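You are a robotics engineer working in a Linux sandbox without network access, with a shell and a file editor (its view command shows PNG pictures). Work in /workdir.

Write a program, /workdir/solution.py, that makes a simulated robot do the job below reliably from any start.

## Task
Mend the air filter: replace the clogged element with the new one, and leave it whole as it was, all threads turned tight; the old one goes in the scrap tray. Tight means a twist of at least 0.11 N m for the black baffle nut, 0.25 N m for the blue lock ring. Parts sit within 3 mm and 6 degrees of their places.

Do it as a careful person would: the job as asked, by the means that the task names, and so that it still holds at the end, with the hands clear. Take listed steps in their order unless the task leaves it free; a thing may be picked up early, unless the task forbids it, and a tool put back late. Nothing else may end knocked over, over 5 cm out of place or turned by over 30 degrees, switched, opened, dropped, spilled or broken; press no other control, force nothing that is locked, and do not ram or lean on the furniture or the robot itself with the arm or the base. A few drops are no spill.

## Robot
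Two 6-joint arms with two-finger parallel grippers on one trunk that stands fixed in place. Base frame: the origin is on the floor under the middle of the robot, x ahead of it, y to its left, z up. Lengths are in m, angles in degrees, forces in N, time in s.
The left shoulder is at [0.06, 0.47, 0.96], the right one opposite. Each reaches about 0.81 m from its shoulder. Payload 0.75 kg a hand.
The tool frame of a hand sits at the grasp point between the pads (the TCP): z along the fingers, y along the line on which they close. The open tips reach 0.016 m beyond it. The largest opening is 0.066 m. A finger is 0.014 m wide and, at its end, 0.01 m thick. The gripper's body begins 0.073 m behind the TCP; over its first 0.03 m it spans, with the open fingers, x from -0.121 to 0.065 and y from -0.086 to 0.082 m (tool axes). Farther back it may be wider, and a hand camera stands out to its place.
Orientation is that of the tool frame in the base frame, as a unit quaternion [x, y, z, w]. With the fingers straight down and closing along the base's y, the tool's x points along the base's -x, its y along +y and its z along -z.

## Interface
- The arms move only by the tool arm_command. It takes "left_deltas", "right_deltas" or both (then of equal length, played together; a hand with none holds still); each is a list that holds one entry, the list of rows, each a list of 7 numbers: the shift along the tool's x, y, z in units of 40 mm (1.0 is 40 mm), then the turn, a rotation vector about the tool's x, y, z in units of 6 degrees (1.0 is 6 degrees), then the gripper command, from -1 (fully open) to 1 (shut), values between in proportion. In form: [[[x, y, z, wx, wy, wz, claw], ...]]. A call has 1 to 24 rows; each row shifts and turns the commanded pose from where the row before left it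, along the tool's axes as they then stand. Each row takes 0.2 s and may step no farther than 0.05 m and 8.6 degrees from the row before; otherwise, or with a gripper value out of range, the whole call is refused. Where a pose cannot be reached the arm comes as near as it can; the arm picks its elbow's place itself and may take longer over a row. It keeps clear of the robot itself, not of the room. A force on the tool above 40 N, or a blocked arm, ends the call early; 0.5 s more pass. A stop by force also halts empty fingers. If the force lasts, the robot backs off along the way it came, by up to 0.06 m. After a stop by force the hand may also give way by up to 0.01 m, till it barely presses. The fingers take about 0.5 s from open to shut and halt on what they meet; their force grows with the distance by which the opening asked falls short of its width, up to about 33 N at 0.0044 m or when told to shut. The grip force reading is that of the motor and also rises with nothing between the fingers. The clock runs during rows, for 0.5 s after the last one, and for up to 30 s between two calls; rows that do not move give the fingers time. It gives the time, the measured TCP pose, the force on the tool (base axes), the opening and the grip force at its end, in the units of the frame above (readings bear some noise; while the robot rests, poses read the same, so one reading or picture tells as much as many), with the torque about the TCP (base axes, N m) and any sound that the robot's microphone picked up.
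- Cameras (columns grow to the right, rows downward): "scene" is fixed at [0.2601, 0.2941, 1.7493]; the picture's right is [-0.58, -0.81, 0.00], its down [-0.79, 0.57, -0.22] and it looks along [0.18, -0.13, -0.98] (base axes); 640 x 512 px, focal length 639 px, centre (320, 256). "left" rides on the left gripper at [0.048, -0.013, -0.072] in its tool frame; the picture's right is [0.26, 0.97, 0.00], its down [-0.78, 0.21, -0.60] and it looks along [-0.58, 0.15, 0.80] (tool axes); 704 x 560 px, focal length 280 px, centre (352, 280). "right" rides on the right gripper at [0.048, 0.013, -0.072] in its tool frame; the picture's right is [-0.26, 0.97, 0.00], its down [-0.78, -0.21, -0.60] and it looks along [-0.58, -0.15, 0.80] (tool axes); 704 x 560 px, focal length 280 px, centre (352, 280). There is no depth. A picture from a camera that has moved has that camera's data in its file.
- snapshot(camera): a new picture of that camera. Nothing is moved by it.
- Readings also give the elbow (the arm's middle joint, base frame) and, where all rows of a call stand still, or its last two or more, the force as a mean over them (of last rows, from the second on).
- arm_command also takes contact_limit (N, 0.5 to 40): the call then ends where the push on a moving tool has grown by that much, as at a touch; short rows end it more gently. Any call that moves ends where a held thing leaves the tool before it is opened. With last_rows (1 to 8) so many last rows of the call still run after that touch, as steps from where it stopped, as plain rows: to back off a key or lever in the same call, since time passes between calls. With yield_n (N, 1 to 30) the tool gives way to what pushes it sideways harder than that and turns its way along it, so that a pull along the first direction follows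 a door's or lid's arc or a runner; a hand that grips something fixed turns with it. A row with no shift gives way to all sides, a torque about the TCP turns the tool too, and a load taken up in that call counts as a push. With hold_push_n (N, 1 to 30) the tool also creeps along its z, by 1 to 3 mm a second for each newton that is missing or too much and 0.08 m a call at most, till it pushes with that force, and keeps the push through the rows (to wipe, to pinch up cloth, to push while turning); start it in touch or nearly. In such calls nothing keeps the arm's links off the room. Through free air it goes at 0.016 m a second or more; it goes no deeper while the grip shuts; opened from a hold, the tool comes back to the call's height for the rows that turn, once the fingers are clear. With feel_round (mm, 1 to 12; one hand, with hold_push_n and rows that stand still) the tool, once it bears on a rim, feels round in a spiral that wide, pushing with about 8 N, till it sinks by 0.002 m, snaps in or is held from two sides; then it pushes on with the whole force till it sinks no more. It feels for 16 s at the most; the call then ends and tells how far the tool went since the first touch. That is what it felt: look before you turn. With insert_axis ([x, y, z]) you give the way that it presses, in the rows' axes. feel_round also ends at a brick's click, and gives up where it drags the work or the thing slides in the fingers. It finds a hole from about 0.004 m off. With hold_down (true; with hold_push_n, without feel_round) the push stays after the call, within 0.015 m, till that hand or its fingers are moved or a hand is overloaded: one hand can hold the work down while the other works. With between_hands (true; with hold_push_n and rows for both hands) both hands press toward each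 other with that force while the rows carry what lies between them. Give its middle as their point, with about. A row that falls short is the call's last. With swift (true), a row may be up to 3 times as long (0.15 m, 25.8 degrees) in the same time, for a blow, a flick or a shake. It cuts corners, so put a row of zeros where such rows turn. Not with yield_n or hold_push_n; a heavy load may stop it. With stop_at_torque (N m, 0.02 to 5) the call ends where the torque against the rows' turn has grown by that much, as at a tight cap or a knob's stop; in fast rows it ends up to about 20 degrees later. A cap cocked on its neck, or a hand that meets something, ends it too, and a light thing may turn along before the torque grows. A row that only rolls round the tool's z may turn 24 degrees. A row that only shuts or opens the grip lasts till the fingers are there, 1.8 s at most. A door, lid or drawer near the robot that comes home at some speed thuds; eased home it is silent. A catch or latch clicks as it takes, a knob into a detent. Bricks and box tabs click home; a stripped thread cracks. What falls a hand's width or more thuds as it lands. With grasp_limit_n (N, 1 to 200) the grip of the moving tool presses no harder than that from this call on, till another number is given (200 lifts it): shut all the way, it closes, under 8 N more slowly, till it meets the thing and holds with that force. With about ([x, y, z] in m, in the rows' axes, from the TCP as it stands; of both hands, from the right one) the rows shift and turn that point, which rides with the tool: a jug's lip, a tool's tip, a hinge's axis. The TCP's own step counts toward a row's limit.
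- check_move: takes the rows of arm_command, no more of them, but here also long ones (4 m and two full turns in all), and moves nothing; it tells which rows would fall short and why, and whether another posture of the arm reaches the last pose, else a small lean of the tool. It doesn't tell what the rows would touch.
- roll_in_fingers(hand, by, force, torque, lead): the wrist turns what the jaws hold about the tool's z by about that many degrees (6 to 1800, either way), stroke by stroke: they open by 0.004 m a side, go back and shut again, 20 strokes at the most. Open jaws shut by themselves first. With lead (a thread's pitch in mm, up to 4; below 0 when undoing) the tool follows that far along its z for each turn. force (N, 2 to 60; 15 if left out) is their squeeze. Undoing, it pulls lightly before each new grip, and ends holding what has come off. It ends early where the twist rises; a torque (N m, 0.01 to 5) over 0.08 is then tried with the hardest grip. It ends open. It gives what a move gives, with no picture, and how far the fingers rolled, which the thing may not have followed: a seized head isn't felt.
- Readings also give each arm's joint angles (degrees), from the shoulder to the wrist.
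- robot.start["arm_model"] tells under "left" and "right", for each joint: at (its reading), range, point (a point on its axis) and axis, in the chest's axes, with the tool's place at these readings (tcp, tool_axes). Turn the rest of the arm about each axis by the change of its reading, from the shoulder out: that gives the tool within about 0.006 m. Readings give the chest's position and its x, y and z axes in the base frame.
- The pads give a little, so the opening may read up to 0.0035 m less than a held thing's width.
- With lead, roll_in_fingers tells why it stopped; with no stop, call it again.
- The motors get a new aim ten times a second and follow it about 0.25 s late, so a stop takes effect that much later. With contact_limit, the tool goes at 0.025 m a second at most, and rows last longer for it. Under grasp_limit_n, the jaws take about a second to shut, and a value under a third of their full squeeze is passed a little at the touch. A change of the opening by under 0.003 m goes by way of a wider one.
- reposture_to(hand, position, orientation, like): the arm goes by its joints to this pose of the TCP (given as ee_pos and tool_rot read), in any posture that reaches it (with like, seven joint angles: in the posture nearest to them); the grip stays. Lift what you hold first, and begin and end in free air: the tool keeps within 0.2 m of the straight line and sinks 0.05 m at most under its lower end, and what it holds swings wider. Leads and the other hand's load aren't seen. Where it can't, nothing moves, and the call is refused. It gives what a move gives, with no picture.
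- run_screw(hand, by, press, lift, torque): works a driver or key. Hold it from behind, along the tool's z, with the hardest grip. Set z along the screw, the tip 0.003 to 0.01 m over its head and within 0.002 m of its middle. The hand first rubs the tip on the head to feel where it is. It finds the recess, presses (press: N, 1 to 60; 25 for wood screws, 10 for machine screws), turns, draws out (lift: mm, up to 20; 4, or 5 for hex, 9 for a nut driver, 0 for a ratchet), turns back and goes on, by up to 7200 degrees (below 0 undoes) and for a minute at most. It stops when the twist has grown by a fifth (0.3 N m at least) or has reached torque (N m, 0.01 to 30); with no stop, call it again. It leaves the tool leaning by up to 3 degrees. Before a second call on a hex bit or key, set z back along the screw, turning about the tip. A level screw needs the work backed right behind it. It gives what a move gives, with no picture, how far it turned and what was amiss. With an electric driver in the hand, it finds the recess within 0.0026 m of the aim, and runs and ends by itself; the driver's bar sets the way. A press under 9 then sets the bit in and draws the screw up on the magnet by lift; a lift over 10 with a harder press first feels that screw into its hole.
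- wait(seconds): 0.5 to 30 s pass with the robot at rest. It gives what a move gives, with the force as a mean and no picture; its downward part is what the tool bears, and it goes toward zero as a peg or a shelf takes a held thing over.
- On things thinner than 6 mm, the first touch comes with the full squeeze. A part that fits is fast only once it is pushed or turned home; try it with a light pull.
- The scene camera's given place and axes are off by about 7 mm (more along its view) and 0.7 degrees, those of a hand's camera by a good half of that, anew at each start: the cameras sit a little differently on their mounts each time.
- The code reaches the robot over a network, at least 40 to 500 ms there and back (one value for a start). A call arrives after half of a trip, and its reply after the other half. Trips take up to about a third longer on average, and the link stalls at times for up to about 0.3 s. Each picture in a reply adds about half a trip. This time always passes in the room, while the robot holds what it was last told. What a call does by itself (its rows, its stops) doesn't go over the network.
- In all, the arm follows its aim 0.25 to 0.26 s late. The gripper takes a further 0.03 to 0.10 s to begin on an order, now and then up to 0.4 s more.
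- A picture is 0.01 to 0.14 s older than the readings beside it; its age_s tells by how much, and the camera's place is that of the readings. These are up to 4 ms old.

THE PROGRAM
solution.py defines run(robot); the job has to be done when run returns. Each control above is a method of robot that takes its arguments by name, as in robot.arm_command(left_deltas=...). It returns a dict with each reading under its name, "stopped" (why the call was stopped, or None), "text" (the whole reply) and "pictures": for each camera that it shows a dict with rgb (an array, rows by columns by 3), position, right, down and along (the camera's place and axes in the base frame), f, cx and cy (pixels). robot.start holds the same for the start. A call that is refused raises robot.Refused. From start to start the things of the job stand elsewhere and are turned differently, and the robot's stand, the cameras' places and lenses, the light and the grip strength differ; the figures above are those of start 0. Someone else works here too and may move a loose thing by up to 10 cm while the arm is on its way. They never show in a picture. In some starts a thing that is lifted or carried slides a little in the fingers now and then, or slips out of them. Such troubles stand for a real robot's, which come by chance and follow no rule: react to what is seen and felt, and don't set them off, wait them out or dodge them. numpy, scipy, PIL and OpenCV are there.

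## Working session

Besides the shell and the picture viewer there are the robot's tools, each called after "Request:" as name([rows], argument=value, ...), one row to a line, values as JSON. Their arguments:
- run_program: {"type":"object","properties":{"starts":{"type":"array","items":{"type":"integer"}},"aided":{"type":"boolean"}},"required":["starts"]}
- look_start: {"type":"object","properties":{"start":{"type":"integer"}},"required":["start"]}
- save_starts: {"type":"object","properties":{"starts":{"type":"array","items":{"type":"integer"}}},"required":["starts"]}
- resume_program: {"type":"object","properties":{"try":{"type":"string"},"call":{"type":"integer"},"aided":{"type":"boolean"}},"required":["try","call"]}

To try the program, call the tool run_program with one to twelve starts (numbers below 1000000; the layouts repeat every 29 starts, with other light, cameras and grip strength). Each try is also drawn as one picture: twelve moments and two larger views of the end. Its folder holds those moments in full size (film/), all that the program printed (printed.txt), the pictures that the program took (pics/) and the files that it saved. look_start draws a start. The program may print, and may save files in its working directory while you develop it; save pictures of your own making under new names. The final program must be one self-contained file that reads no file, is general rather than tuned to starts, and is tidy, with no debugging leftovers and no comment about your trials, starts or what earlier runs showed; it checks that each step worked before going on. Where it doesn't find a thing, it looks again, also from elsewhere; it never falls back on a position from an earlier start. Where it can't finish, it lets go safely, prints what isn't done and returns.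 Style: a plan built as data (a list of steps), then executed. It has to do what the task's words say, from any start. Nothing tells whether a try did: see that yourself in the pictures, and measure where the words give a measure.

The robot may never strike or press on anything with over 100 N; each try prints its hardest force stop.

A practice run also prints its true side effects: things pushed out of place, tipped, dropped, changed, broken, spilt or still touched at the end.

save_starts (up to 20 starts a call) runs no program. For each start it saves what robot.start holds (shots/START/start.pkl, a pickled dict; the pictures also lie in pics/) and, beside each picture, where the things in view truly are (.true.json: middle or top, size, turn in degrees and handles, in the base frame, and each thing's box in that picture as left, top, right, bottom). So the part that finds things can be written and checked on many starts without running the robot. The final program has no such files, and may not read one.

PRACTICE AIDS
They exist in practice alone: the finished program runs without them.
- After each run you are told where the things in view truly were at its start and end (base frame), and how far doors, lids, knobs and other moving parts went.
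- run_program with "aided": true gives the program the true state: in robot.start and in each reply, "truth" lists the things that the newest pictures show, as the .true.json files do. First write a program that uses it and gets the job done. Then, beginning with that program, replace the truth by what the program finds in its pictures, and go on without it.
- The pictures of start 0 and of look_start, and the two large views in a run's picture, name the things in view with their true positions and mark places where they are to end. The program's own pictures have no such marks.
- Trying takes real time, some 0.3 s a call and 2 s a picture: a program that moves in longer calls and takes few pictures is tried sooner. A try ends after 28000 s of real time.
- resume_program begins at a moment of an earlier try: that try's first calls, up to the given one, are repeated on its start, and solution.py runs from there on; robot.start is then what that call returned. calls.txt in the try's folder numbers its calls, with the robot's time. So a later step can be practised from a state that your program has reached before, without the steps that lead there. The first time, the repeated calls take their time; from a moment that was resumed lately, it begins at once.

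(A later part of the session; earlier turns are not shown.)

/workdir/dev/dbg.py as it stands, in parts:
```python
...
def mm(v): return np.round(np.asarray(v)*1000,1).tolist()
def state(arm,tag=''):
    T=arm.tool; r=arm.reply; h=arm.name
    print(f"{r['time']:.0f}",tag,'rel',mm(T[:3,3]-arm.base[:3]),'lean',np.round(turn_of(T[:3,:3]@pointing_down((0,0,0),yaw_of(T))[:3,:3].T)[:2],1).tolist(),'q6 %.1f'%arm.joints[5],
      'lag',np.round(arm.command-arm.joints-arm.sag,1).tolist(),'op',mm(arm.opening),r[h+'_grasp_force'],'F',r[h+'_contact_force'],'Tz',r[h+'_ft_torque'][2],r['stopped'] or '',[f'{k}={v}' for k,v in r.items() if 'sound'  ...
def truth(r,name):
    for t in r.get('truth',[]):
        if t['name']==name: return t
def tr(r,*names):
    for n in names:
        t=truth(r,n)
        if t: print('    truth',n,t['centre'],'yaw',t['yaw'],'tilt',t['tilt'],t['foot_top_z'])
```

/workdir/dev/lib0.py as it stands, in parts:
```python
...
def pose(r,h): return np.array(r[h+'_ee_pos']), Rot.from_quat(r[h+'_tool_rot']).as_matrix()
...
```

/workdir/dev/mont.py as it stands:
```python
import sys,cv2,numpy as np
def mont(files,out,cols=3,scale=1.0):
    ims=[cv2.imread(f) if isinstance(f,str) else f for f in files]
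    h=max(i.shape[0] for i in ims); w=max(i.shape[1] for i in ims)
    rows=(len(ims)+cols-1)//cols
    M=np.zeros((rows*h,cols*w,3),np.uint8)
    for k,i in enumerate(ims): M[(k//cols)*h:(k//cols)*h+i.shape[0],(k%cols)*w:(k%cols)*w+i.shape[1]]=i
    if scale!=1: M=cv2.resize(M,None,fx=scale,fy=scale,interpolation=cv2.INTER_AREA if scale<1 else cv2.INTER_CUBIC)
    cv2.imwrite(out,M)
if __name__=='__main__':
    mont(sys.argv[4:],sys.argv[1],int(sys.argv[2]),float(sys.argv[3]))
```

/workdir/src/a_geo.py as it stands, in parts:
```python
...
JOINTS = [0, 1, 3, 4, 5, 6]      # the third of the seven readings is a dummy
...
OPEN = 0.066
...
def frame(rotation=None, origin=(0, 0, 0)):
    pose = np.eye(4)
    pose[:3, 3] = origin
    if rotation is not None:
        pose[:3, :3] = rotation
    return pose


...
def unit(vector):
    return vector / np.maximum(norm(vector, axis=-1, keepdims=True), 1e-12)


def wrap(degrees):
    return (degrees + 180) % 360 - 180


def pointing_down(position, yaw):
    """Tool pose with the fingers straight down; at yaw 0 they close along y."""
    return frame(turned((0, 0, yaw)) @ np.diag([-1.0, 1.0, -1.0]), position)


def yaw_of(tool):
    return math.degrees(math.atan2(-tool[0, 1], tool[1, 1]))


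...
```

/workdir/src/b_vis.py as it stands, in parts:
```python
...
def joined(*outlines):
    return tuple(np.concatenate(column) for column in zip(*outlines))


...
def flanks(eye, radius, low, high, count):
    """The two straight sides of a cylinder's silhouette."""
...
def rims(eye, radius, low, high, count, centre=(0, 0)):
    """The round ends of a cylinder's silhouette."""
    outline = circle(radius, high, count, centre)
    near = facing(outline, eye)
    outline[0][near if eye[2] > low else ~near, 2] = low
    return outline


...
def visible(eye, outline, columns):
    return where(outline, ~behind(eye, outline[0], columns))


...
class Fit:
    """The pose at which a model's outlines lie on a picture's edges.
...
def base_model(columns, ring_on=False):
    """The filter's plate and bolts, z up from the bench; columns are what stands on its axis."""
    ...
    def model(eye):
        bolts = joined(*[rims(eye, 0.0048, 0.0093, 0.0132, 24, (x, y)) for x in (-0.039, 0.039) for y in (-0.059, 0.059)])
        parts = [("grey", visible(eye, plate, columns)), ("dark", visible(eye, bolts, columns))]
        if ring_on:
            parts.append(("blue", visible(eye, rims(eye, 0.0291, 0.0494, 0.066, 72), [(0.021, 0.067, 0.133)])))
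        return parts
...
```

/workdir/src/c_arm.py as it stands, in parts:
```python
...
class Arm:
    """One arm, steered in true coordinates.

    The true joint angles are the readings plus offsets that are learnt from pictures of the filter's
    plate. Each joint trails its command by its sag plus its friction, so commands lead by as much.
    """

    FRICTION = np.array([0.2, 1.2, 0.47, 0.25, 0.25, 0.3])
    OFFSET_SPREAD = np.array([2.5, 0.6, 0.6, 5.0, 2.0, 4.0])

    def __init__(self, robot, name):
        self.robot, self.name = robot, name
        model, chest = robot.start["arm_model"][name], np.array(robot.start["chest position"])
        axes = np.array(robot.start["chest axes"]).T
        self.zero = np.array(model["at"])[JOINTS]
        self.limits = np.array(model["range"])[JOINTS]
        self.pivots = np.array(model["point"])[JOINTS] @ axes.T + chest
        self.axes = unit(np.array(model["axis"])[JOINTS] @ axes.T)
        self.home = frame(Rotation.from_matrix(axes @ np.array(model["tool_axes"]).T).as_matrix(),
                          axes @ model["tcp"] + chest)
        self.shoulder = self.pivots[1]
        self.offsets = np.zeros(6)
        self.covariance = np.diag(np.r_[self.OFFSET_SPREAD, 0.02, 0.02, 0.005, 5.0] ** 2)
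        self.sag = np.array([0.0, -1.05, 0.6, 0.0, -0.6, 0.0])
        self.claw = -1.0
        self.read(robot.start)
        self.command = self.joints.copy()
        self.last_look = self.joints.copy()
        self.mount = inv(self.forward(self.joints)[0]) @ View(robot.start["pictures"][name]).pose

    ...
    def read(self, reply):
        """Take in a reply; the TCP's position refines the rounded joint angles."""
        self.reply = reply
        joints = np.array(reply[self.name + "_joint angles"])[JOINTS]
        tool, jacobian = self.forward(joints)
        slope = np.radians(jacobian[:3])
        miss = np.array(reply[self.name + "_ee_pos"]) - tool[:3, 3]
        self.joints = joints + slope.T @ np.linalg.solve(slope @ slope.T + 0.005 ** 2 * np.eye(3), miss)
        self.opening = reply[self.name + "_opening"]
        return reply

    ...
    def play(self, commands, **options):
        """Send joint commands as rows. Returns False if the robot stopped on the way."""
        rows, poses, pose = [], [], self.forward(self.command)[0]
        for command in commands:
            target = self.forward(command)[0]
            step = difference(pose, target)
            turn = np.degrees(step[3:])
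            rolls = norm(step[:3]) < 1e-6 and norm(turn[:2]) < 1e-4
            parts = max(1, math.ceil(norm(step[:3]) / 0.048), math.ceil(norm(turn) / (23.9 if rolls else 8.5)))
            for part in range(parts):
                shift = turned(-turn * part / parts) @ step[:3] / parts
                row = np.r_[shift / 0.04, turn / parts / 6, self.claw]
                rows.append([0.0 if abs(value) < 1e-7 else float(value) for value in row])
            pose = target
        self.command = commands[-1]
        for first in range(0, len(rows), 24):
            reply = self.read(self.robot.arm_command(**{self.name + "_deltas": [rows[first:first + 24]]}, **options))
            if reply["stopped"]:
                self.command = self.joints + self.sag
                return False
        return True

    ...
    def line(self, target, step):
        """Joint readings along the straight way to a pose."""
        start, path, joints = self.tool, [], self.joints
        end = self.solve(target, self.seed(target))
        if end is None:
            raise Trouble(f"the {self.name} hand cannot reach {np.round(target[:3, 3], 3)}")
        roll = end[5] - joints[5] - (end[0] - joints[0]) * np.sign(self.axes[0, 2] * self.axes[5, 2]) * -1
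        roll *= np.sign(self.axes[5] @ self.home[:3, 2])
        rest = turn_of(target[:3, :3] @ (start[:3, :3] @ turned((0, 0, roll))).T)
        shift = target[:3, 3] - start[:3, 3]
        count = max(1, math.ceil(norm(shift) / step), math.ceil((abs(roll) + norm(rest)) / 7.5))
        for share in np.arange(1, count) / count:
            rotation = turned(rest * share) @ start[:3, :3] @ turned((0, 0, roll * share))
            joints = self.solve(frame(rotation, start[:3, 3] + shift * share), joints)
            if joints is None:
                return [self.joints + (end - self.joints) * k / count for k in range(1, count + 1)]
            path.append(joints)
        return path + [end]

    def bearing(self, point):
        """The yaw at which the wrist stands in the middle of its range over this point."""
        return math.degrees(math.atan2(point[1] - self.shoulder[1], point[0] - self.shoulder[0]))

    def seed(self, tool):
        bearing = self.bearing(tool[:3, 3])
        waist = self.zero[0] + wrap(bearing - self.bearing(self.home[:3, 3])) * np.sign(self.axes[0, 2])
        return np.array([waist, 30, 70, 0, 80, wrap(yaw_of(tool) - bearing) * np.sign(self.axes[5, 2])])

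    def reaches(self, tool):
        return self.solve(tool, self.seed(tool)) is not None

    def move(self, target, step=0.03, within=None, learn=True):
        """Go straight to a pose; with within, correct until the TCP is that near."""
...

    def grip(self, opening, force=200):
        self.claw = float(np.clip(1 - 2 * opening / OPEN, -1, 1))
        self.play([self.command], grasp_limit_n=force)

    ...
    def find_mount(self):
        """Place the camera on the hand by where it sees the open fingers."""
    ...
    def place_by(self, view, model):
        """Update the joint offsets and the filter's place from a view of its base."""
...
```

```bash
cd /workdir && cat src/b_vis.py dev/e1.py dev/dbg.py dev/mk.sh && head -c 5000 runs/007_start19/printed.txt
```

```text
# ---------------------------------------------------------------- pictures

class View:
    """A picture with its camera's pose and the colour channels that edges are sought in."""

    def __init__(self, picture):
        self.rgb = np.asarray(picture["rgb"])
        self.f, self.centre = picture["f"], np.array([picture["cx"], picture["cy"]])
        axes = np.stack([picture["right"], picture["down"], picture["along"]], 1)
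        self.pose = frame(Rotation.from_matrix(axes).as_matrix(), picture["position"])
        self.blind = np.zeros(self.rgb.shape[:2], bool)
        red, green, blue = cv2.split(self.rgb.astype(np.float32))
        light = (red + green + blue) / 3
        share = 110 / (light + 10)
        self.channel = {
            "light": light,
            "dark": -light,
            "grey": ((red + blue) / 2 - green) * share,
            "blue": (blue - (red + green) / 2) * share,
            "yellow": (np.minimum(red, green) - blue) * share,
        }

    def pixels(self, points):
        """Pixels of points given in the camera's frame."""
        return self.centre + self.f * points[..., :2] / np.maximum(points[..., 2:], 1e-3)

    def project(self, points):
        return self.pixels(apply(inv(self.pose), points))

    def on_level(self, pixel, height):
        """Where the ray through a pixel meets the level plane at that height."""
        ray = self.pose[:3, :3] @ np.r_[(np.asarray(pixel) - self.centre) / self.f, 1]
        return self.pose[:3, 3] + ray * (height - self.pose[2, 3]) / min(ray[2], -1e-3)

    def sees(self, pixels):
        rows, columns = self.blind.shape
        u, v = pixels[..., 0], pixels[..., 1]
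        inside = (u > 3) & (v > 3) & (u < columns - 3) & (v < rows - 3)
        return inside & ~self.blind[np.clip(v, 0, rows - 1).astype(int), np.clip(u, 0, columns - 1).astype(int)]

    def sample(self, image, pixels):
        flat = (pixels.reshape(len(pixels), -1, 2) - 0.5).astype(np.float32)
        values = cv2.remap(image, flat[..., 0], flat[..., 1], cv2.INTER_LINEAR, borderMode=cv2.BORDER_REPLICATE)
        return values.reshape(pixels.shape[:-1])


# An outline is (points, tangents, outward directions). A model maps the camera's place, in the
# thing's own frame, to a list of (channel, outline); the channel falls off in the outward direction.

def segment(start, end, outward, count):
    start, end = np.array(start, float), np.array(end, float)
    along = (np.arange(count)[:, None] + 0.5) / count
    return start + along * (end - start), np.tile(unit(end - start), (count, 1)), np.tile(outward, (count, 1)) * 1.0


def circle(radius, height, count, centre=(0, 0), outward=1):
    angle = np.arange(count) * 2 * np.pi / count
    out = np.stack([np.cos(angle), np.sin(angle), 0 * angle], 1)
    return out * radius + (*centre, height), np.cross(UP, out), out * outward


def joined(*outlines):
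    return tuple(np.concatenate(column) for column in zip(*outlines))


def where(outline, keep):
    return tuple(column[keep] for column in outline)


def facing(outline, eye):
    return ((eye - outline[0]) * outline[2]).sum(1) > 0


def flanks(eye, radius, low, high, count):
    """The two straight sides of a cylinder's silhouette."""
    reach = norm(eye[:2])
    if reach < 1.2 * radius:
        return where(circle(radius, low, 1), [False])
    sides = []
    for sign in (-1, 1):
        angle = math.atan2(eye[1], eye[0]) + sign * math.acos(radius / reach)
        out = np.array([math.cos(angle), math.sin(angle), 0])
        sides.append(segment(out * radius + low * UP, out * radius + high * UP, out, count))
    return joined(*sides)


def rims(eye, radius, low, high, count, centre=(0, 0)):
    """The round ends of a cylinder's silhouette."""
    outline = circle(radius, high, count, centre)
    near = facing(outline, eye)
    outline[0][near if eye[2] > low else ~near, 2] = low
    return outline


def behind(eye, points, columns):
    """Which points are hidden by columns (radius, low, high) that stand on the z axis."""
    hidden = np.zeros(len(points), bool)
    ray = eye - points
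    rise = np.where(abs(ray[:, 2]) < 1e-6, 1e-6, ray[:, 2])
    nearest = -(points[:, :2] * ray[:, :2]).sum(1) / np.maximum((ray[:, :2] ** 2).sum(1), 1e-12)
    for radius, low, high in columns:
        first, last = np.sort(np.clip([(low - points[:, 2]) / rise, (high - points[:, 2]) / rise], 0, 1), 0)
        closest = points[:, :2] + np.clip(nearest, first, last)[:, None] * ray[:, :2]
        hidden |= (norm(closest, axis=1) < radius) & (last > first)
    return hidden


def visible(eye, outline, columns):
    return where(outline, ~behind(eye, outline[0], columns))


def find_edges(view, channel, pixels, normals, reach):
    """Offsets along the normals to the strongest nearby fall of a channel, and where one was found."""
    steps = np.arange(-reach - 1.5, reach + 1.51, 0.5)
    sideways = normals[:, ::-1] * (-1, 1)
    probes = (pixels[:, None, None] + steps[:, None, None] * normals[:, None, None]
              + np.array([-1, 0, 1])[:, None] * sideways[:, None, None])
    profile = view.sample(view.channel[channel], probes).mean(2)
    fall, steps = profile[:, :-4] - profile[:, 4:], steps[2:-2]
    peak = (fall[:, 1:-1] >= fall[:, :-2]) & (fall[:, 1:-1] > fall[:, 2:])
    score = np.where(peak, (fall * np.exp(-0.5 * (steps / (0.8 * reach + 1)) ** 2))[:, 1:-1], -1e9)
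    row, best = np.arange(len(pixels)), score.argmax(1) + 1
    before, top, after = fall[row, best - 1], fall[row, best], fall[row, best + 1]
    offset = steps[best] + 0.25 * (before - after) / np.minimum(before - 2 * top + after, -1e-6)
    return offset, peak[row, best - 1] & (top > 5)


def outline_in(view, relative, outline):
    """The pixels and outward normals of an outline's part that the view shows, and its points."""
    points, tangents, outward = outline
    pixels = view.pixels(apply(relative, points))
    normals = unit(view.pixels(apply(relative, points + 1e-4 * tangents)) - pixels)[:, ::-1] * (1, -1)
    normals *= np.sign(((view.pixels(apply(relative, points + 1e-4 * outward)) - pixels) * normals).sum(1))[:, None]
    keep = view.sees(pixels)
    return pixels[keep], normals[keep], points[keep]


class Fit:
    """The pose at which a model's outlines lie on a picture's edges.

    spread is how far (m, m, m, rad, rad, rad in the thing's own axes) the pose may lie from the
    guess; support is the share of the outline in view that was found, count its number of points.
    """

    def __init__(self, view, model, guess, spread, reaches=(6, 4, 2.5, 2)):
        camera = inv(view.pose)
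        prior = np.diag((0.4 / np.asarray(spread, float)) ** 2)
        self.pose, self.support, self.count, self.information = guess, 0.0, 0, np.zeros((6, 6))
        for reach in reaches:
            relative, found, shown = camera @ self.pose, [], 0
            for channel, outline in model(inv(relative)[:3, 3]):
                pixels, normals, points = outline_in(view, relative, outline)
                if len(pixels):
                    offset, good = find_edges(view, channel, pixels, normals, reach)
                    found.append(where((points, pixels + offset[:, None] * normals, normals), good))
                    shown += len(pixels)
            if not found:
                return
            points, edges, normals = joined(*found)
            for turn in range(5):
                relative = camera @ self.pose
                seen = apply(relative, points)
                miss = ((view.pixels(seen) - edges) * normals).sum(1)
                depth = np.maximum(seen[:, 2:], 1e-3)
                slope = view.f / depth * np.c_[normals, -(normals * seen[:, :2] / depth).sum(1)] @ relative[:3, :3]
                jacobian = np.c_[slope, np.cross(points, slope)]
                weight = (1 + (miss / max(0.6, 0.6 * reach * 0.6 ** turn)) ** 2) ** -2
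                self.information = jacobian.T @ (jacobian * weight[:, None])
                pull = jacobian.T @ (weight * miss) + prior @ difference(guess, self.pose)
                self.pose = moved(self.pose, -np.linalg.solve(self.information + prior, pull))
            self.count = int((abs(miss) < 1.0).sum())
            self.support = self.count / shown


def sweep(view, model, guess, span, step, yaws=(0,), band=0.003):
    """The level shift and turn of a guess at which the model's outlines show the most contrast."""
    line = np.arange(-span, span + 1e-9, step)
    shifts = np.array([(x, y, 0) for x in line for y in line])
    blur = max(0.6, 0.4 * step * view.f / norm(guess[:3, 3] - view.pose[:3, 3]))
    smooth, best = {}, (-np.inf, guess)
    for yaw in yaws:
        pose = frame(turned((0, 0, yaw)) @ guess[:3, :3], guess[:3, 3])
        score = np.zeros(len(shifts))
        for channel, outline in model(apply(inv(pose), view.pose[:3, 3])):
            points, _, outward = where(outline, slice(None, None, 3))
            if len(points) == 0:
                continue
            if channel not in smooth:
                smooth[channel] = cv2.GaussianBlur(view.channel[channel], (0, 0), blur)
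            inner, outer = (view.project(apply(pose, points + sign * band * outward) + shifts[:, None])
                            for sign in (-1, 1))
            contrast = view.sample(smooth[channel], inner) - view.sample(smooth[channel], outer)
            score += (np.clip(contrast, -20, 20) * view.sees(outer) * view.sees(inner)).sum(1)
        if score.max() > best[0]:
            best = score.max(), frame(origin=shifts[score.argmax()]) @ pose
    return best[1]


# ---------------------------------------------------------------- shapes

def finger_model(opening):
    """The three straight edges of each finger's silhouette, in the tool frame."""
    lines = []
    for side in (-1, 1):
        heel = np.array([-0.0022, side * opening / 2, TIP])
        back = np.array([-0.362, side * 0.1, -1])
        shoulder = np.array([0.0077, side * (opening / 2 + 0.0019), TIP])
        ridge = np.array([0.198, side * 0.44, -1])
        lines += [segment(heel + (0.0015, 0, 0), heel + (0.0088, 0, 0), (0, 0, 1), 14),
                  segment(heel + 0.002 * back, heel + 0.04 * back, (-1, 0, 0), 40),
                  segment(shoulder + 0.003 * ridge, shoulder + 0.02 * ridge, (1, 0, 0), 30)]
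    return lambda eye: [("dark", joined(*lines))]


def finger_hulls(opening):
    """Convex pieces, in the tool frame, that enclose what a hand's camera sees of its fingers."""
    pieces = []
    for side in (-1, 1):
        corners = [(-0.0022, 0, TIP), (0.0081, 0, TIP), (0.0081, 0.002, TIP), (-0.0022, 0.002, TIP),
                   (-0.024, 0.006, -0.044), (0.02, 0.006, -0.044), (0.02, 0.029, -0.044), (-0.024, 0.029, -0.044)]
        pieces.append(np.array([(x, side * (opening / 2 + y), z) for x, y, z in corners]))
    return pieces


def base_model(columns, ring_on=False):
    """The filter's plate and bolts, z up from the bench; columns are what stands on its axis."""
    corners = [(0.05, -0.07), (0.05, 0.07), (-0.05, 0.07), (-0.05, -0.07)]
    outward = [(1, 0, 0), (0, 1, 0), (-1, 0, 0), (0, -1, 0)]
    plate = joined(*[segment((*corners[k], 0.008), (*corners[(k + 1) % 4], 0.008), outward[k], 40) for k in range(4)])
    columns = [(0.041, 0, 0.048), (0.027, 0.04, 0.061), *columns]

    def model(eye):
        bolts = joined(*[rims(eye, 0.0048, 0.0093, 0.0132, 24, (x, y)) for x in (-0.039, 0.039) for y in (-0.059, 0.059)])
        parts = [("grey", visible(eye, plate, columns)), ("dark", visible(eye, bolts, columns))]
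        if ring_on:
            parts.append(("blue", visible(eye, rims(eye, 0.0291, 0.0494, 0.066, 72), [(0.021, 0.067, 0.133)])))
        return parts
    return model

def run(robot):
    arm=Arm(robot,'left'); other=Arm(robot,'right')
    other.move(pointing_down((.3,-.3,1.05),35))
    F=np.array(truth(robot.start,'blue lock ring')['centre']); arm.base=np.r_[F[:2],.74,0]
    yaw=arm.bearing(F)
    at=lambda z,dy=0:pointing_down(arm.base[:3]+(0,0,z),yaw+dy)
    M=base_model([(.032,.04,.068),(.022,.06,.133)],True)
    arm.move(at(.2)); state(arm)
    print(arm.find_mount(),mm(arm.mount[:3,3]))
    def look(M):
        v=arm.look(); ok=arm.place_by(v,M); print('   look',ok,'%.2f'%arm.fit.support,arm.fit.count,'jump',mm(arm.jump),arm.offsets,mm(arm.base[:3]),arm.base[3])
    look(M)
    for z,dy in((.17,-70),(.17,70),(.15,0),(.11,0),(.08,0),(.070,0)):
        arm.move(at(z,dy),within=.0007); state(arm,z); look(M)
    arm.grip(0,15); state(arm,'grip'); look(M)
    for i in range(6):
        r=robot.roll_in_fingers(hand='left',by=-360,force=20,lead=-1.5); arm.read(r); state(arm,'roll')
        print([l for l in r['text'].split('\n') if not l.startswith(('left_','right_','chest','time'))])
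        s=robot.snapshot(camera='left'); tr(s,'blue lock ring','clear filter bowl')
        if arm.opening<.06: break

import pickle, time
np.set_printoptions(precision=2, suppress=True, linewidth=170)
def mm(v): return np.round(np.asarray(v)*1000,1).tolist()
def state(arm,tag=''):
    T=arm.tool; r=arm.reply; h=arm.name
    print(f"{r['time']:.0f}",tag,'rel',mm(T[:3,3]-arm.base[:3]),'lean',np.round(turn_of(T[:3,:3]@pointing_down((0,0,0),yaw_of(T))[:3,:3].T)[:2],1).tolist(),'q6 %.1f'%arm.joints[5],
      'lag',np.round(arm.command-arm.joints-arm.sag,1).tolist(),'op',mm(arm.opening),r[h+'_grasp_force'],'F',r[h+'_contact_force'],'Tz',r[h+'_ft_torque'][2],r['stopped'] or '',[f'{k}={v}' for k,v in r.items() if 'sound' in k or 'hear' in k] or '')
def truth(r,name):
    for t in r.get('truth',[]):
        if t['name']==name: return t
def tr(r,*names):
    for n in names:
        t=truth(r,n)
        if t: print('    truth',n,t['centre'],'yaw',t['yaw'],'tilt',t['tilt'],t['foot_top_z'])
#!/bin/bash
cd /workdir; cat src/[a-y]_*.py dev/dbg.py "$1" > solution.py; python3 -c "import ast;ast.parse(open('/workdir/solution.py').read())"
5  rel [-1.3, 1.7, 199.1] lean [0.0, 0.0] q6 -0.1 lag [-0.2, 1.3, -0.8, 0.0, 0.4, -0.3] op 66.1 0.1 F [-10.6, 12.0, -3.1] Tz 0.02  
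True [48.3, -9.5, -71.0]
   look True 0.98 246 jump [1.0, -8.0, -2.5] [ 1.42  0.08 -0.   -5.7  -0.77 -0.81] [417.1, 89.0, 740.9] 1.245931931781498
14 0.17 rel [-0.2, -0.2, 169.9] lean [-0.3, -0.1] q6 -70.1 lag [-0.2, -1.0, 0.3, 0.2, -0.1, -0.3] op 66.1 0.1 F [13.3, -15.4, -0.2] Tz -0.01  
   look True 0.98 217 jump [-1.8, 0.0, 0.8] [ 0.24  0.14  0.4  -6.11 -1.23 -2.33] [427.2, 97.3, 737.9] 0.8763016542958427
23 0.17 rel [1.1, 0.8, 169.2] lean [0.1, -0.1] q6 70.2 lag [-0.2, 1.2, 0.5, -0.2, -0.1, 0.2] op 66.1 0.0 F [1.6, -1.6, 3.6] Tz 0.03  
   look True 0.97 232 jump [0.0, 0.5, 0.1] [ 0.16  0.19  0.46 -5.9  -1.56 -2.06] [427.8, 96.6, 737.1] 1.2180121342046655
30 0.15 rel [0.3, 0.1, 150.0] lean [-0.1, 0.2] q6 -0.0 lag [-0.1, -1.2, 0.5, 0.2, -0.3, 0.2] op 66.1 0.1 F [13.6, -13.9, -0.8] Tz -0.05  
   look True 0.97 226 jump [0.0, -0.2, -0.2] [ 0.67  0.13  0.48 -5.89 -1.3  -1.12] [424.0, 93.9, 738.1] 1.5998586849566383
32 0.11 rel [-0.1, -0.1, 110.4] lean [-0.0, -0.0] q6 -1.2 lag [0.2, 1.2, 0.5, -0.3, -0.2, -0.1] op 66.1 0.1 F [3.1, -3.0, 4.3] Tz 0.0  
   look True 0.98 212 jump [0.0, -0.1, -0.5] [ 0.55  0.16  0.39 -5.94 -1.22 -1.  ] [424.9, 94.6, 738.7] 1.7534085455292971
36 0.08 rel [0.4, 0.4, 79.8] lean [-0.2, 0.1] q6 -1.0 lag [-0.0, 1.2, -0.5, 0.2, 0.3, -0.3] op 66.1 0.0 F [-10.0, 9.4, 1.2] Tz 0.04  
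   look True 0.97 182 jump [-0.2, 0.4, 0.7] [ 0.63  0.15  0.61 -6.   -1.42 -1.27] [424.5, 94.3, 737.0] 1.462732702391146
39 0.07 rel [0.2, 0.4, 69.1] lean [0.2, -0.1] q6 -0.4 lag [0.2, 1.2, -0.5, -0.2, -0.2, 0.2] op 66.1 0.1 F [-10.3, 10.6, 1.6] Tz -0.03  
   look True 0.96 159 jump [0.2, -0.1, -0.1] [ 0.56  0.19  0.54 -5.97 -1.47 -0.85] [424.9, 94.5, 737.0] 1.908756821585786
41 grip rel [0.9, -1.2, 69.1] lean [0.0, -0.3] q6 -0.3 lag [0.1, 1.0, -0.2, -0.1, -0.2, 0.1] op 57.6 15.1 F [-12.2, 12.2, 1.2] Tz 0.02  
   look True 0.97 158 jump [-0.0, 0.2, 0.1] [ 0.51  0.2   0.57 -5.94 -1.47 -0.42] [425.0, 94.5, 736.7] 2.356885566704458
108 roll rel [4.0, -1.7, 61.3] lean [0.2, 0.3] q6 175.1 lag [0.4, -0.5, 1.2, -0.4, -0.4, -175.3] op 65.9 0.1 F [0.4, -0.6, 0.1] Tz 0.0  
['fingers rolled: -153.0', 'strokes: 5']
    truth blue lock ring [0.415, 0.08, 0.798] yaw 59.0 tilt 0 [0.79, 0.807]
    truth clear filter bowl [0.415, 0.08, 0.831] yaw -90.0 tilt 0 [0.792, 0.871]
134 roll rel [1.4, -4.1, 67.3] lean [0.2, 1.6] q6 109.7 lag [0.4, -0.7, 2.7, -1.5, -2.8, -109.9] op 65.9 0.1 F [5.2, -6.5, -1.0] Tz 0.07 the force on the tool changed by as much as was asked; the commanded pose is now the measured one 
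['stopped: the force on the tool changed by as much as was asked; the commanded pose is now the measured one', 'fingers rolled: 0.0', 'strokes: 0']
    truth blue lock ring [0.415, 0.08, 0.798] yaw 56.0 tilt 0 [0.79, 0.807]
    truth clear filter bowl [0.415, 0.08, 0.831] yaw -90.0 tilt 0 [0.792, 0.871]
160 roll rel [2.0, -0.6, 61.5] lean [0.8, 2.2] q6 176.1 lag [0.7, -1.4, 2.8, -1.4, -3.0, -176.3] op 65.8 0.0 F [3.3, -3.4, 2.4] Tz 0.14 the force on the tool changed by as much as was asked; the commanded pose is now the measured one 
['stopped: the force on the tool changed by as much as was asked; the commanded pose is now the measured one', 'fingers rolled: -40.0', 'strokes: 1']
    truth blue lock ring [0.415, 0.08, 0.798] yaw 97.0 tilt 0 [0.79, 0.807]
    truth clear filter bowl [0.415, 0.08, 0.831] yaw -90.0 tilt 0 [0.792, 0.871]
185 roll rel [3.3, -1.2, 61.9] lean [0.3, 2.6] q6 175.8 lag [1.0, -1.6, 3.3, -2.1, -3.2, -176.0] op 65.8 0.1 F [6.1, -6.2, 2.9] Tz 0.09 the force on the tool changed by as much as was asked; the commanded pose is now the measured one 
['stopped: the force on the tool changed by as much as was asked; the commanded pose is now the measured one', 'fingers rolled: 0.0', 'strokes: 0']
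    truth blue lock ring [0.415, 0.08, 0.798] yaw 97.0 tilt 0 [0.79, 0.807]
    truth clear filter bowl [0.415, 0.08, 0.831] yaw -90.0 tilt 0 [0.792, 0.871]
211 roll rel [3.8, -4.1, 62.1] lean [0.3, 3.3] q6 165.5 lag [1.0, -2.4, 5.0, -2.6, -4.6, -165.7] op 65.7 0.1 F [3.8, -4.2, 2.5] Tz 0.11 the force on the tool changed by as much as was asked; the commanded pose is now the measured one 
['stopped: the force on the tool changed by as much as was asked; the commanded pose is now the measured one', 'fingers rolled: 0.0', 'strokes: 0']
    truth blue lock ring [0.415, 0.08, 0.798] yaw 97.0 tilt 0 [0.79, 0.807]
    truth clear filter bowl [0.415, 0.08, 0.831] yaw -90.0 tilt 0 [0.792, 0.871]
237 roll rel [4.7, -6.2, 62.5] lean [0.2, 3.8] q6 174.7 lag [1.1, -3.1, 6.3, -3.1, -5.5, -174.9] op 65.8 0.0 F [6.1, -5.6, 3.5] Tz 0.09 the force on the tool changed by as much as was asked; the commanded pose is now the measured one 
['stopped: the force on the tool changed by as much as was asked; the commanded pose is now the measured one', 'fingers rolled: 0.0', 'strokes: 0']
    truth blue lock ring [0.4
```

```bash
cd /workdir && tail -c 1500 runs/007_start19/printed.txt; ls runs/007_start19 runs/007_start19/pics | head -60; cat runs/007_start19/calls.txt | tail -20 | cut -c1-200
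```

```text
2, 2.9] Tz 0.09 the force on the tool changed by as much as was asked; the commanded pose is now the measured one 
['stopped: the force on the tool changed by as much as was asked; the commanded pose is now the measured one', 'fingers rolled: 0.0', 'strokes: 0']
    truth blue lock ring [0.415, 0.08, 0.798] yaw 97.0 tilt 0 [0.79, 0.807]
    truth clear filter bowl [0.415, 0.08, 0.831] yaw -90.0 tilt 0 [0.792, 0.871]
211 roll rel [3.8, -4.1, 62.1] lean [0.3, 3.3] q6 165.5 lag [1.0, -2.4, 5.0, -2.6, -4.6, -165.7] op 65.7 0.1 F [3.8, -4.2, 2.5] Tz 0.11 the force on the tool changed by as much as was asked; the commanded pose is now the measured one 
['stopped: the force on the tool changed by as much as was asked; the commanded pose is now the measured one', 'fingers rolled: 0.0', 'strokes: 0']
    truth blue lock ring [0.415, 0.08, 0.798] yaw 97.0 tilt 0 [0.79, 0.807]
    truth clear filter bowl [0.415, 0.08, 0.831] yaw -90.0 tilt 0 [0.792, 0.871]
237 roll rel [4.7, -6.2, 62.5] lean [0.2, 3.8] q6 174.7 lag [1.1, -3.1, 6.3, -3.1, -5.5, -174.9] op 65.8 0.0 F [6.1, -5.6, 3.5] Tz 0.09 the force on the tool changed by as much as was asked; the commanded pose is now the measured one 
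['stopped: the force on the tool changed by as much as was asked; the commanded pose is now the measured one', 'fingers rolled: 0.0', 'strokes: 0']
    truth blue lock ring [0.415, 0.08, 0.798] yaw 92.0 tilt 0 [0.79, 0.807]
    truth clear filter bowl [0.415, 0.08, 0.831] yaw -90.0 tilt 0 [0.792, 0.871]
runs/007_start19:
calls.txt
film
film.png
pics
printed.txt
solution.py

runs/007_start19/pics:
000_left.json
000_left.png
000_right.json
000_right.png
000_scene.json
000_scene.png
004_left.json
004_left.png
005_left.json
005_left.png
012_left.json
012_left.png
019_left.json
019_left.png
025_left.json
025_left.png
028_left.json
028_left.png
033_left.json
033_left.png
037_left.json
037_left.png
039_left.json
039_left.png
042_left.json
042_left.png
045_left.json
045_left.png
048_left.json
048_left.png
051_left.json
051_left.png
054_left.json
054_left.png
057_left.json
057_left.png
26 35.5 s arm_command
27 36.5 s arm_command
28 36.8 s snapshot
29 38.1 s arm_command
30 39.0 s arm_command
31 39.3 s snapshot
32 41.1 s arm_command
33 41.4 s snapshot
34 107.8 s roll_in_fingers
35 108.1 s snapshot
36 133.9 s roll_in_fingers
37 134.1 s snapshot
38 159.9 s roll_in_fingers
39 160.2 s snapshot
40 185.4 s roll_in_fingers
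41 185.7 s snapshot
42 211.3 s roll_in_fingers
43 211.6 s snapshot
44 236.6 s roll_in_fingers
45 236.9 s snapshot
```

View /workdir/runs/007_start19/film.png

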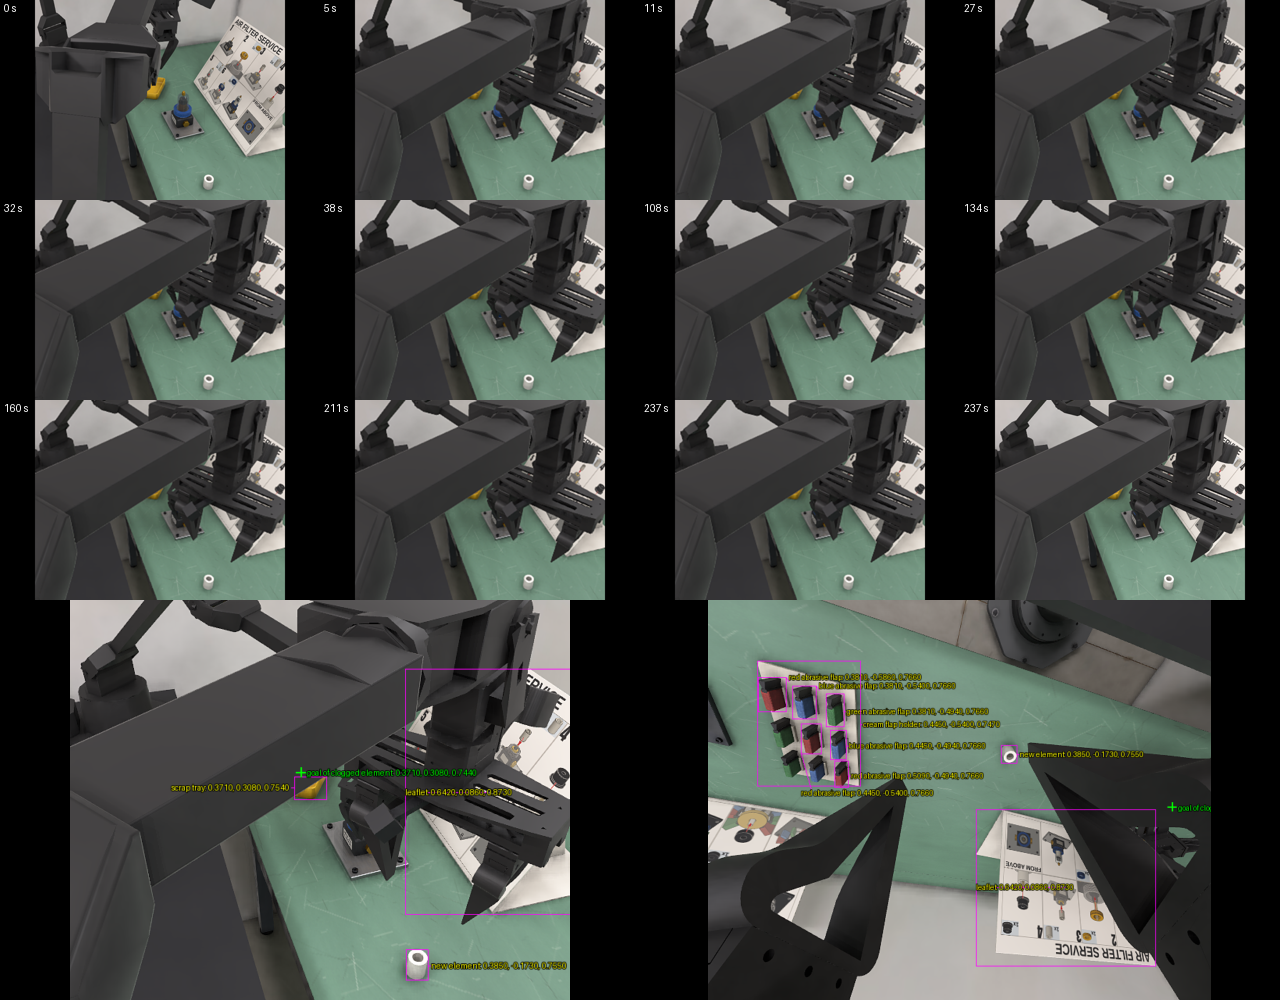

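```bash
cd /workdir && python3 dev/mont.py /tmp/m.png 2 1.0 runs/007_start19/pics/028_left.png runs/007_start19/pics/042_left.png && python3 -c "
import pickle,numpy as np
s=pickle.load(open('shots/0/start.pkl','rb'))
m=s['arm_model']['left']
print(m['range']); p=np.array(m['point'][6]); a=np.array(m['axis'][6]); t=np.array(m['tcp'])
print(np.cross(t-p,a), a, m['tool_axes'])
print(s.keys())
"
```

```text
[[-175.0, 175.0], [-104.0, 70.0], [0.0, 0.0], [2.0, 178.0], [-175.0, 175.0], [-105.0, 126.0], [-175.0, 175.0]]
[ 2.994e-05 -9.711e-05 -9.600e-07] [ 0.0126 -0.006   0.9999] [[-0.9999, 0.0015, 0.0118], [0.0015, 1.0, 0.006], [-0.0118, 0.006, -0.9999]]
dict_keys(['stopped', 'text', 'time', 'left_ee_pos', 'left_tool_rot', 'left_contact_force', 'left_ft_torque', 'left_opening', 'left_grasp_force', 'left_joint angles', 'left_elbow', 'right_ee_pos', 'right_tool_rot', 'right_contact_force', 'right_ft_torque', 'right_opening', 'right_grasp_force', 'right_joint angles', 'right_elbow', 'chest position', 'chest axes', 'pictures', 'arm_model'])
```

View /tmp/m.png

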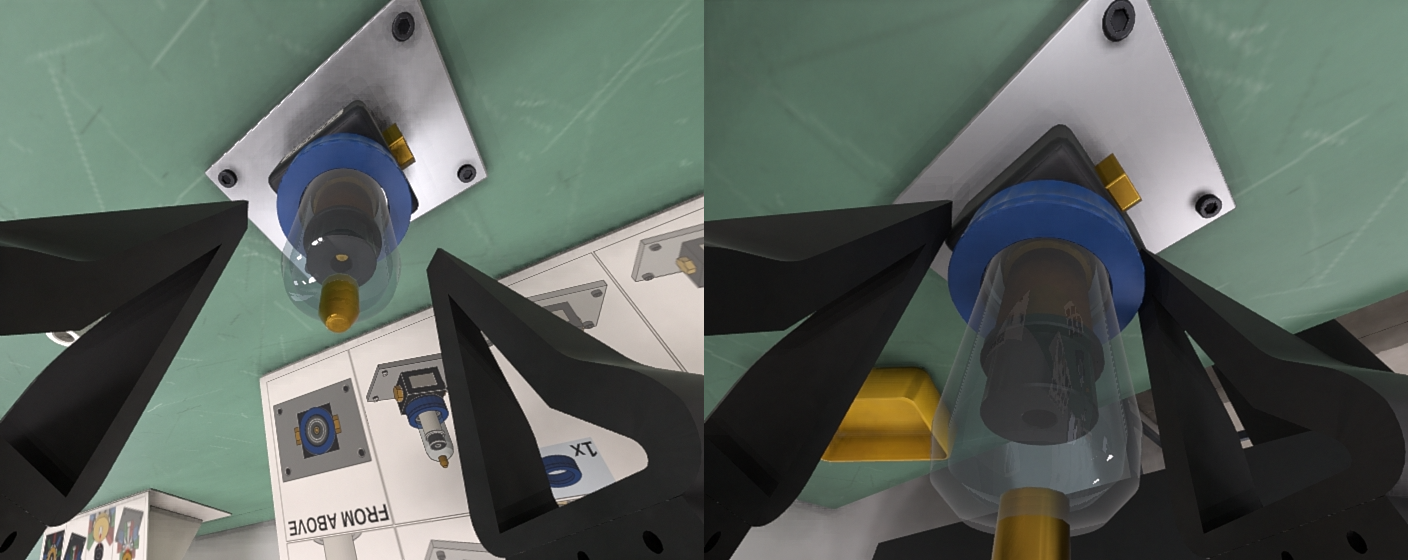

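```bash
cd /workdir && python3 - <<'E'
import re
p='src/c_arm.py'; s=open(p).read()
s=s.replace("""        self.shoulder = self.pivots[1]
""","""        self.pivots[5], self.axes[5] = self.home[:3, 3], -self.home[:3, 2]
        self.shoulder = self.pivots[1]
""")
s=s.replace("self.command = self.joints + self.sag\n                return False","self.command = self.joints.copy()\n                return False")
s=s.replace("""        roll = end[5] - joints[5] - (end[0] - joints[0]) * np.sign(self.axes[0, 2] * self.axes[5, 2]) * -1
        roll *= np.sign(self.axes[5] @ self.home[:3, 2])
""","""        roll = joints[0] + joints[5] - end[0] - end[5]
""")
s=s.replace("""        waist = self.zero[0] + wrap(bearing - self.bearing(self.home[:3, 3])) * np.sign(self.axes[0, 2])
        return np.array([waist, 30, 70, 0, 80, wrap(yaw_of(tool) - bearing) * np.sign(self.axes[5, 2])])
""","""        return np.array([-bearing, 30, 70, 0, 80, wrap(yaw_of(tool) - bearing)])
""") if False else s
s=s.replace("""    def grip(self""","""    def roll(self, wrist, step=23.5):
        \"\"\"Turn the wrist alone to this reading; upward readings undo a thread.\"\"\"
        end = self.command.copy()
        end[5] = wrist
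        count = max(1, math.ceil(abs(wrist - self.command[5]) / step))
        return self.play([self.command + (end - self.command) * k / count for k in range(1, count + 1)])

    def grip(self""")
open(p,'w').write(s)
E
python3 -c "
import pickle,numpy as np
s=pickle.load(open('shots/0/start.pkl','rb'))
for h in ('left','right'):
  m=s['arm_model'][h]
  print(m['axis'],m['at'],m['point'],m['tcp'])
"
```

```text
[[0.0, 0.0, -1.0], [0.5306, 0.8476, 0.0], [0.0, 0.0, 0.0], [0.5306, 0.8476, 0.0], [-0.8476, 0.5306, 0.0033], [0.5306, 0.8476, -0.0016], [0.0126, -0.006, 0.9999]] [32.05, 1.93, 0.0, 88.26, 0.09, 90.61, 31.91] [[0.06, 0.47, -0.048], [0.06, 0.47, 0.0], [0.06, 0.47, 0.0], [0.119, 0.433, 0.2978], [0.2886, 0.3269, 0.2972], [0.3733, 0.2739, 0.2968], [0.372, 0.2745, 0.1921]] [0.3709, 0.2751, 0.0971]
[[0.0, 0.0, 1.0], [-0.8822, 0.4709, 0.0], [0.0, 0.0, 0.0], [-0.8822, 0.4709, 0.0], [0.4519, 0.8466, 0.2813], [-0.8823, 0.4707, 0.0005], [-0.007, -0.012, -0.9999]] [61.91, 28.55, 0.0, 45.11, 0.03, 107.13, 61.83] [[0.06, -0.47, -0.0481], [0.06, -0.47, 0.0], [0.06, -0.47, 0.0], [0.1522, -0.2973, 0.235], [0.2425, -0.128, 0.2913], [0.2877, -0.0434, 0.3194], [0.287, -0.0446, 0.2147]] [0.2864, -0.0458, 0.1197]
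```

```bash
cd /workdir && python3 - <<'E'
p='src/c_arm.py'; s=open(p).read()
a=s.index("        self.zero = np.array(model"); b=s.index("        self.shoulder = self.pivots[1]")
s=s[:a]+'''        self.home = frame(Rotation.from_matrix(axes @ np.array(model["tool_axes"]).T).as_matrix(),
                          axes @ model["tcp"] + chest)
        self.pivots = np.array(model["point"])[JOINTS] @ axes.T + chest
        self.axes = unit(np.array(model["axis"])[JOINTS] @ axes.T)
        self.signs = np.sign([self.axes[0, 2], 1, 1, 1, 1, -self.axes[5] @ self.home[:3, 2]])
        self.axes *= self.signs[:, None]
        self.pivots[5], self.axes[5] = self.home[:3, 3], -self.home[:3, 2]
        self.zero = np.array(model["at"])[JOINTS] * self.signs
        self.limits = np.sort(np.array(model["range"])[JOINTS] * self.signs[:, None])
'''+s[b:]
s=s.replace('''joints = np.array(reply[self.name + "_joint angles"])[JOINTS]''','''joints = np.array(reply[self.name + "_joint angles"])[JOINTS] * self.signs''')
a=s.index("        waist = self.zero[0]"); b=s.index("    def reaches")
s=s[:a]+'''        return np.array([bearing, 30, 70, 0, 80, wrap(yaw_of(tool) - bearing)])

'''+s[b:]
s=s.replace("""    plate. Each joint trails its command by its sag plus its friction, so commands lead by as much.
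""","""    plate. Each joint trails its command by its sag plus its friction, so commands lead by as much.
    Waist and wrist are counted anticlockwise as seen from above.
""")
open(p,'w').write(s)
E
cat > dev/e2.py <<'E'

def ring_model(eye):
    return [("blue", visible(eye, joined(rims(eye, 0.0291, 0, 0.0166, 96), flanks(eye, 0.0291, 0, 0.0166, 6)), [(0.021, 0.0176, 0.083)]))]

def run(robot):
    arm=Arm(robot,'left'); other=Arm(robot,'right')
    other.move(pointing_down((.3,-.3,1.05),35))
    F=np.array(truth(robot.start,'blue lock ring')['centre']); arm.base=np.r_[F[:2],.74,0]
    yaw=arm.bearing(F)
    at=lambda z,dy=0:pointing_down(arm.base[:3]+(0,0,z),yaw+dy)
    M=base_model([(.032,.04,.075),(.022,.06,.14)],False)
    arm.move(at(.2)); state(arm)
    print(arm.find_mount(),mm(arm.mount[:3,3]))
    ringz=[.0494]
    def look(M):
        v=arm.look(); ok=arm.place_by(v,M)
        f=Fit(v,ring_model,frame(origin=arm.base[:3]+(0,0,ringz[0])),[.0003,.0003,.004,1e-4,1e-4,1e-4],(8,4,2.5,2))
        ringz[0]=f.pose[2,3]-arm.base[2]
        print('   look',ok,'%.2f'%arm.fit.support,arm.fit.count,'jump',mm(arm.jump),'ring',mm(f.pose[:3,3]-arm.base[:3]),'%.2f'%f.support,f.count)
    look(M)
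    for z,dy in((.17,70),(.17,-70),(.15,-150),(.11,-150),(.08,-150),(.070,-150)):
        arm.move(at(z,dy),within=.0007); look(M)
    state(arm)
    for i in range(7):
        arm.grip(0,20); state(arm,'grip')
        arm.roll(-140,3); state(arm,'crack')
        arm.roll(150); state(arm,'rolled')
        arm.grip(OPEN); arm.roll(-150); look(M); state(arm,'back')
        tr(robot.snapshot(camera='left'),'blue lock ring','clear filter bowl')
        arm.move(at(ringz[0]+.0206,-150),within=.0007)
E
dev/mk.sh dev/e2.py
```

```text
(no output)
```

Request:
run_program(starts=[19], aided=true)

```text
start 19: the program ran to its end; ended at 146 s after 100 calls; force stops 0; side effects: none; picture: runs/008_start19/film.png
truly, at the start (base frame, m): yellow swirl ring middle [0.415, 0.08, 0.796], turned -90.0 degrees; new element middle [0.385, -0.173, 0.755], turned -164.0 degrees; clear filter bowl middle [0.415, 0.08, 0.831], turned -90.0 degrees; black baffle nut middle [0.415, 0.08, 0.836], turned -90.0 degrees; blue lock ring middle [0.415, 0.08, 0.797], turned -90.0 degrees; clogged element middle [0.415, 0.08, 0.814], turned -90.0 degrees; filter scrap top [0.371, 0.308, 0.744], turned -124.0 degrees; scrap tray middle [0.371, 0.308, 0.754], turned -124.0 degrees
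truly, at the end (base frame, m): yellow swirl ring middle [0.415, 0.08, 0.796], turned -90.0 degrees; new element middle [0.385, -0.173, 0.755], turned -164.0 degrees; clear filter bowl middle [0.415, 0.08, 0.831], turned -89.0 degrees; black baffle nut middle [0.415, 0.08, 0.836], turned -90.0 degrees; blue lock ring middle [0.415, 0.08, 0.802], turned 113.0 degrees; clogged element middle [0.415, 0.08, 0.814], turned -90.0 degrees; leaflet middle [0.642, 0.086, 0.873], turned -93.0 degrees; scrap tray middle [0.371, 0.308, 0.754], turned -124.0 degrees; green abrasive flap middle [0.381, -0.494, 0.766], turned 0.0 degrees; blue abrasive flap middle [0.445, -0.494, 0.766], turned 0.0 degrees; blue abrasive flap middle [0.381, -0.54, 0.766], turned 0.0 degrees; red abrasive flap middle [0.445, -0.54, 0.766], turned 0.0 degrees; red abrasive flap middle [0.509, -0.494, 0.766], turned 0.0 degrees; red abrasive flap middle [0.381, -0.586, 0.766], turned 0.0 degrees; cream flap holder middle [0.445, -0.54, 0.747], turned -90.0 degrees; blue abrasive flap middle [0.509, -0.54, 0.766], turned 0.0 degrees
.08, 0.802] yaw -71.0 tilt 0 [0.794, 0.811]
    truth clear filter bowl [0.415, 0.08, 0.831] yaw -90.0 tilt 0 [0.792, 0.871]
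102 grip rel [-0.9, 0.8, 74.6] lean [0.5, -0.2] q6 -153.6 lag [-0.0, -1.1, 0.3, 0.0, 0.1, -0.3] op 56.9 17.6 F [7.4, -7.1, 0.6] Tz 0.04  
103 crack rel [-1.5, 0.6, 75.1] lean [0.5, -0.1] q6 -140.3 lag [0.0, -1.1, 0.3, 0.0, -0.0, 0.1] op 56.9 17.3 F [5.5, -6.1, -0.6] Tz -0.03  
107 rolled rel [0.4, -0.2, 77.1] lean [0.1, -0.5] q6 149.4 lag [-0.1, -0.9, 0.3, 0.0, 0.4, 0.4] op 56.6 18.4 F [5.7, -5.3, -5.1] Tz -0.06  
   look True 1.00 160 jump [-0.2, -0.5, 0.3] ring [-0.1, -0.1, 53.9] 0.81 51
111 back rel [-1.3, 0.2, 77.9] lean [0.3, -0.4] q6 -149.5 lag [-0.0, -0.7, 0.2, 0.0, 0.1, -0.7] op 66.1 0.1 F [5.9, -5.7, -3.7] Tz 0.0  
    truth blue lock ring [0.415, 0.08, 0.802] yaw -130.0 tilt 0 [0.794, 0.811]
    truth clear filter bowl [0.414, 0.08, 0.831] yaw -89.0 tilt 0 [0.792, 0.871]
119 grip rel [-0.1, 0.5, 75.9] lean [0.0, 0.0] q6 -153.6 lag [0.2, -1.0, 0.4, -0.4, 0.2, 0.2] op 57.6 17.5 F [12.7, -14.9, 0.3] Tz 0.03  
121 crack rel [-0.2, 0.5, 76.8] lean [-0.0, -0.0] q6 -140.3 lag [0.2, -0.9, 0.3, -0.4, 0.2, 0.6] op 57.6 17.6 F [7.3, -10.9, 0.3] Tz -0.07  
124 rolled rel [0.4, 1.5, 77.7] lean [-0.0, -0.1] q6 149.2 lag [0.1, -0.7, 0.2, -0.4, 0.2, 1.1] op 57.6 18.1 F [2.7, -4.7, 0.2] Tz 0.07  
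   look True 1.00 169 jump [-0.4, -0.3, -0.2] ring [-0.2, 0.3, 54.2] 0.82 51
129 back rel [0.0, 3.5, 77.7] lean [0.4, 0.0] q6 -149.3 lag [-0.0, -0.6, -0.0, -0.2, 0.0, -0.4] op 65.8 0.0 F [0.4, -0.3, -4.8] Tz -0.03  
    truth blue lock ring [0.415, 0.08, 0.802] yaw 170.0 tilt 0 [0.794, 0.811]
    truth clear filter bowl [0.415, 0.08, 0.831] yaw -89.0 tilt 0 [0.792, 0.871]
133 grip rel [-0.1, -0.1, 75.4] lean [0.2, -0.0] q6 -153.5 lag [-0.1, 1.2, -0.3, 0.0, 0.1, 0.1] op 57.9 17.8 F [-11.3, 8.9, 0.3] Tz -0.01  
135 crack rel [-0.1, -0.0, 75.3] lean [0.3, -0.1] q6 -140.5 lag [-0.0, 1.1, -0.2, 0.1, 0.0, 0.4] op 57.9 17.6 F [-3.7, 4.3, 1.7] Tz -0.09  
138 rolled rel [-0.1, -0.6, 75.2] lean [0.2, -0.1] q6 149.1 lag [-0.0, 1.1, -0.2, 0.0, 0.1, 0.8] op 57.9 18.1 F [-5.4, 5.6, 0.7] Tz -0.03  
   look True 0.99 148 jump [0.7, 0.3, 0.1] ring [-0.2, 0.0, 54.3] 0.80 51
143 back rel [0.7, -0.2, 75.1] lean [0.3, -0.0] q6 -149.3 lag [-0.0, 1.0, -0.1, 0.1, -0.1, -0.8] op 66.1 0.0 F [-1.5, 1.7, 1.3] Tz 0.01  
    truth blue lock ring [0.415, 0.08, 0.802] yaw 113.0 tilt 0 [0.794, 0.811]
    truth clear filter bowl [0.415, 0.08, 0.831] yaw -89.0 tilt 0 [0.792, 0.871]
```

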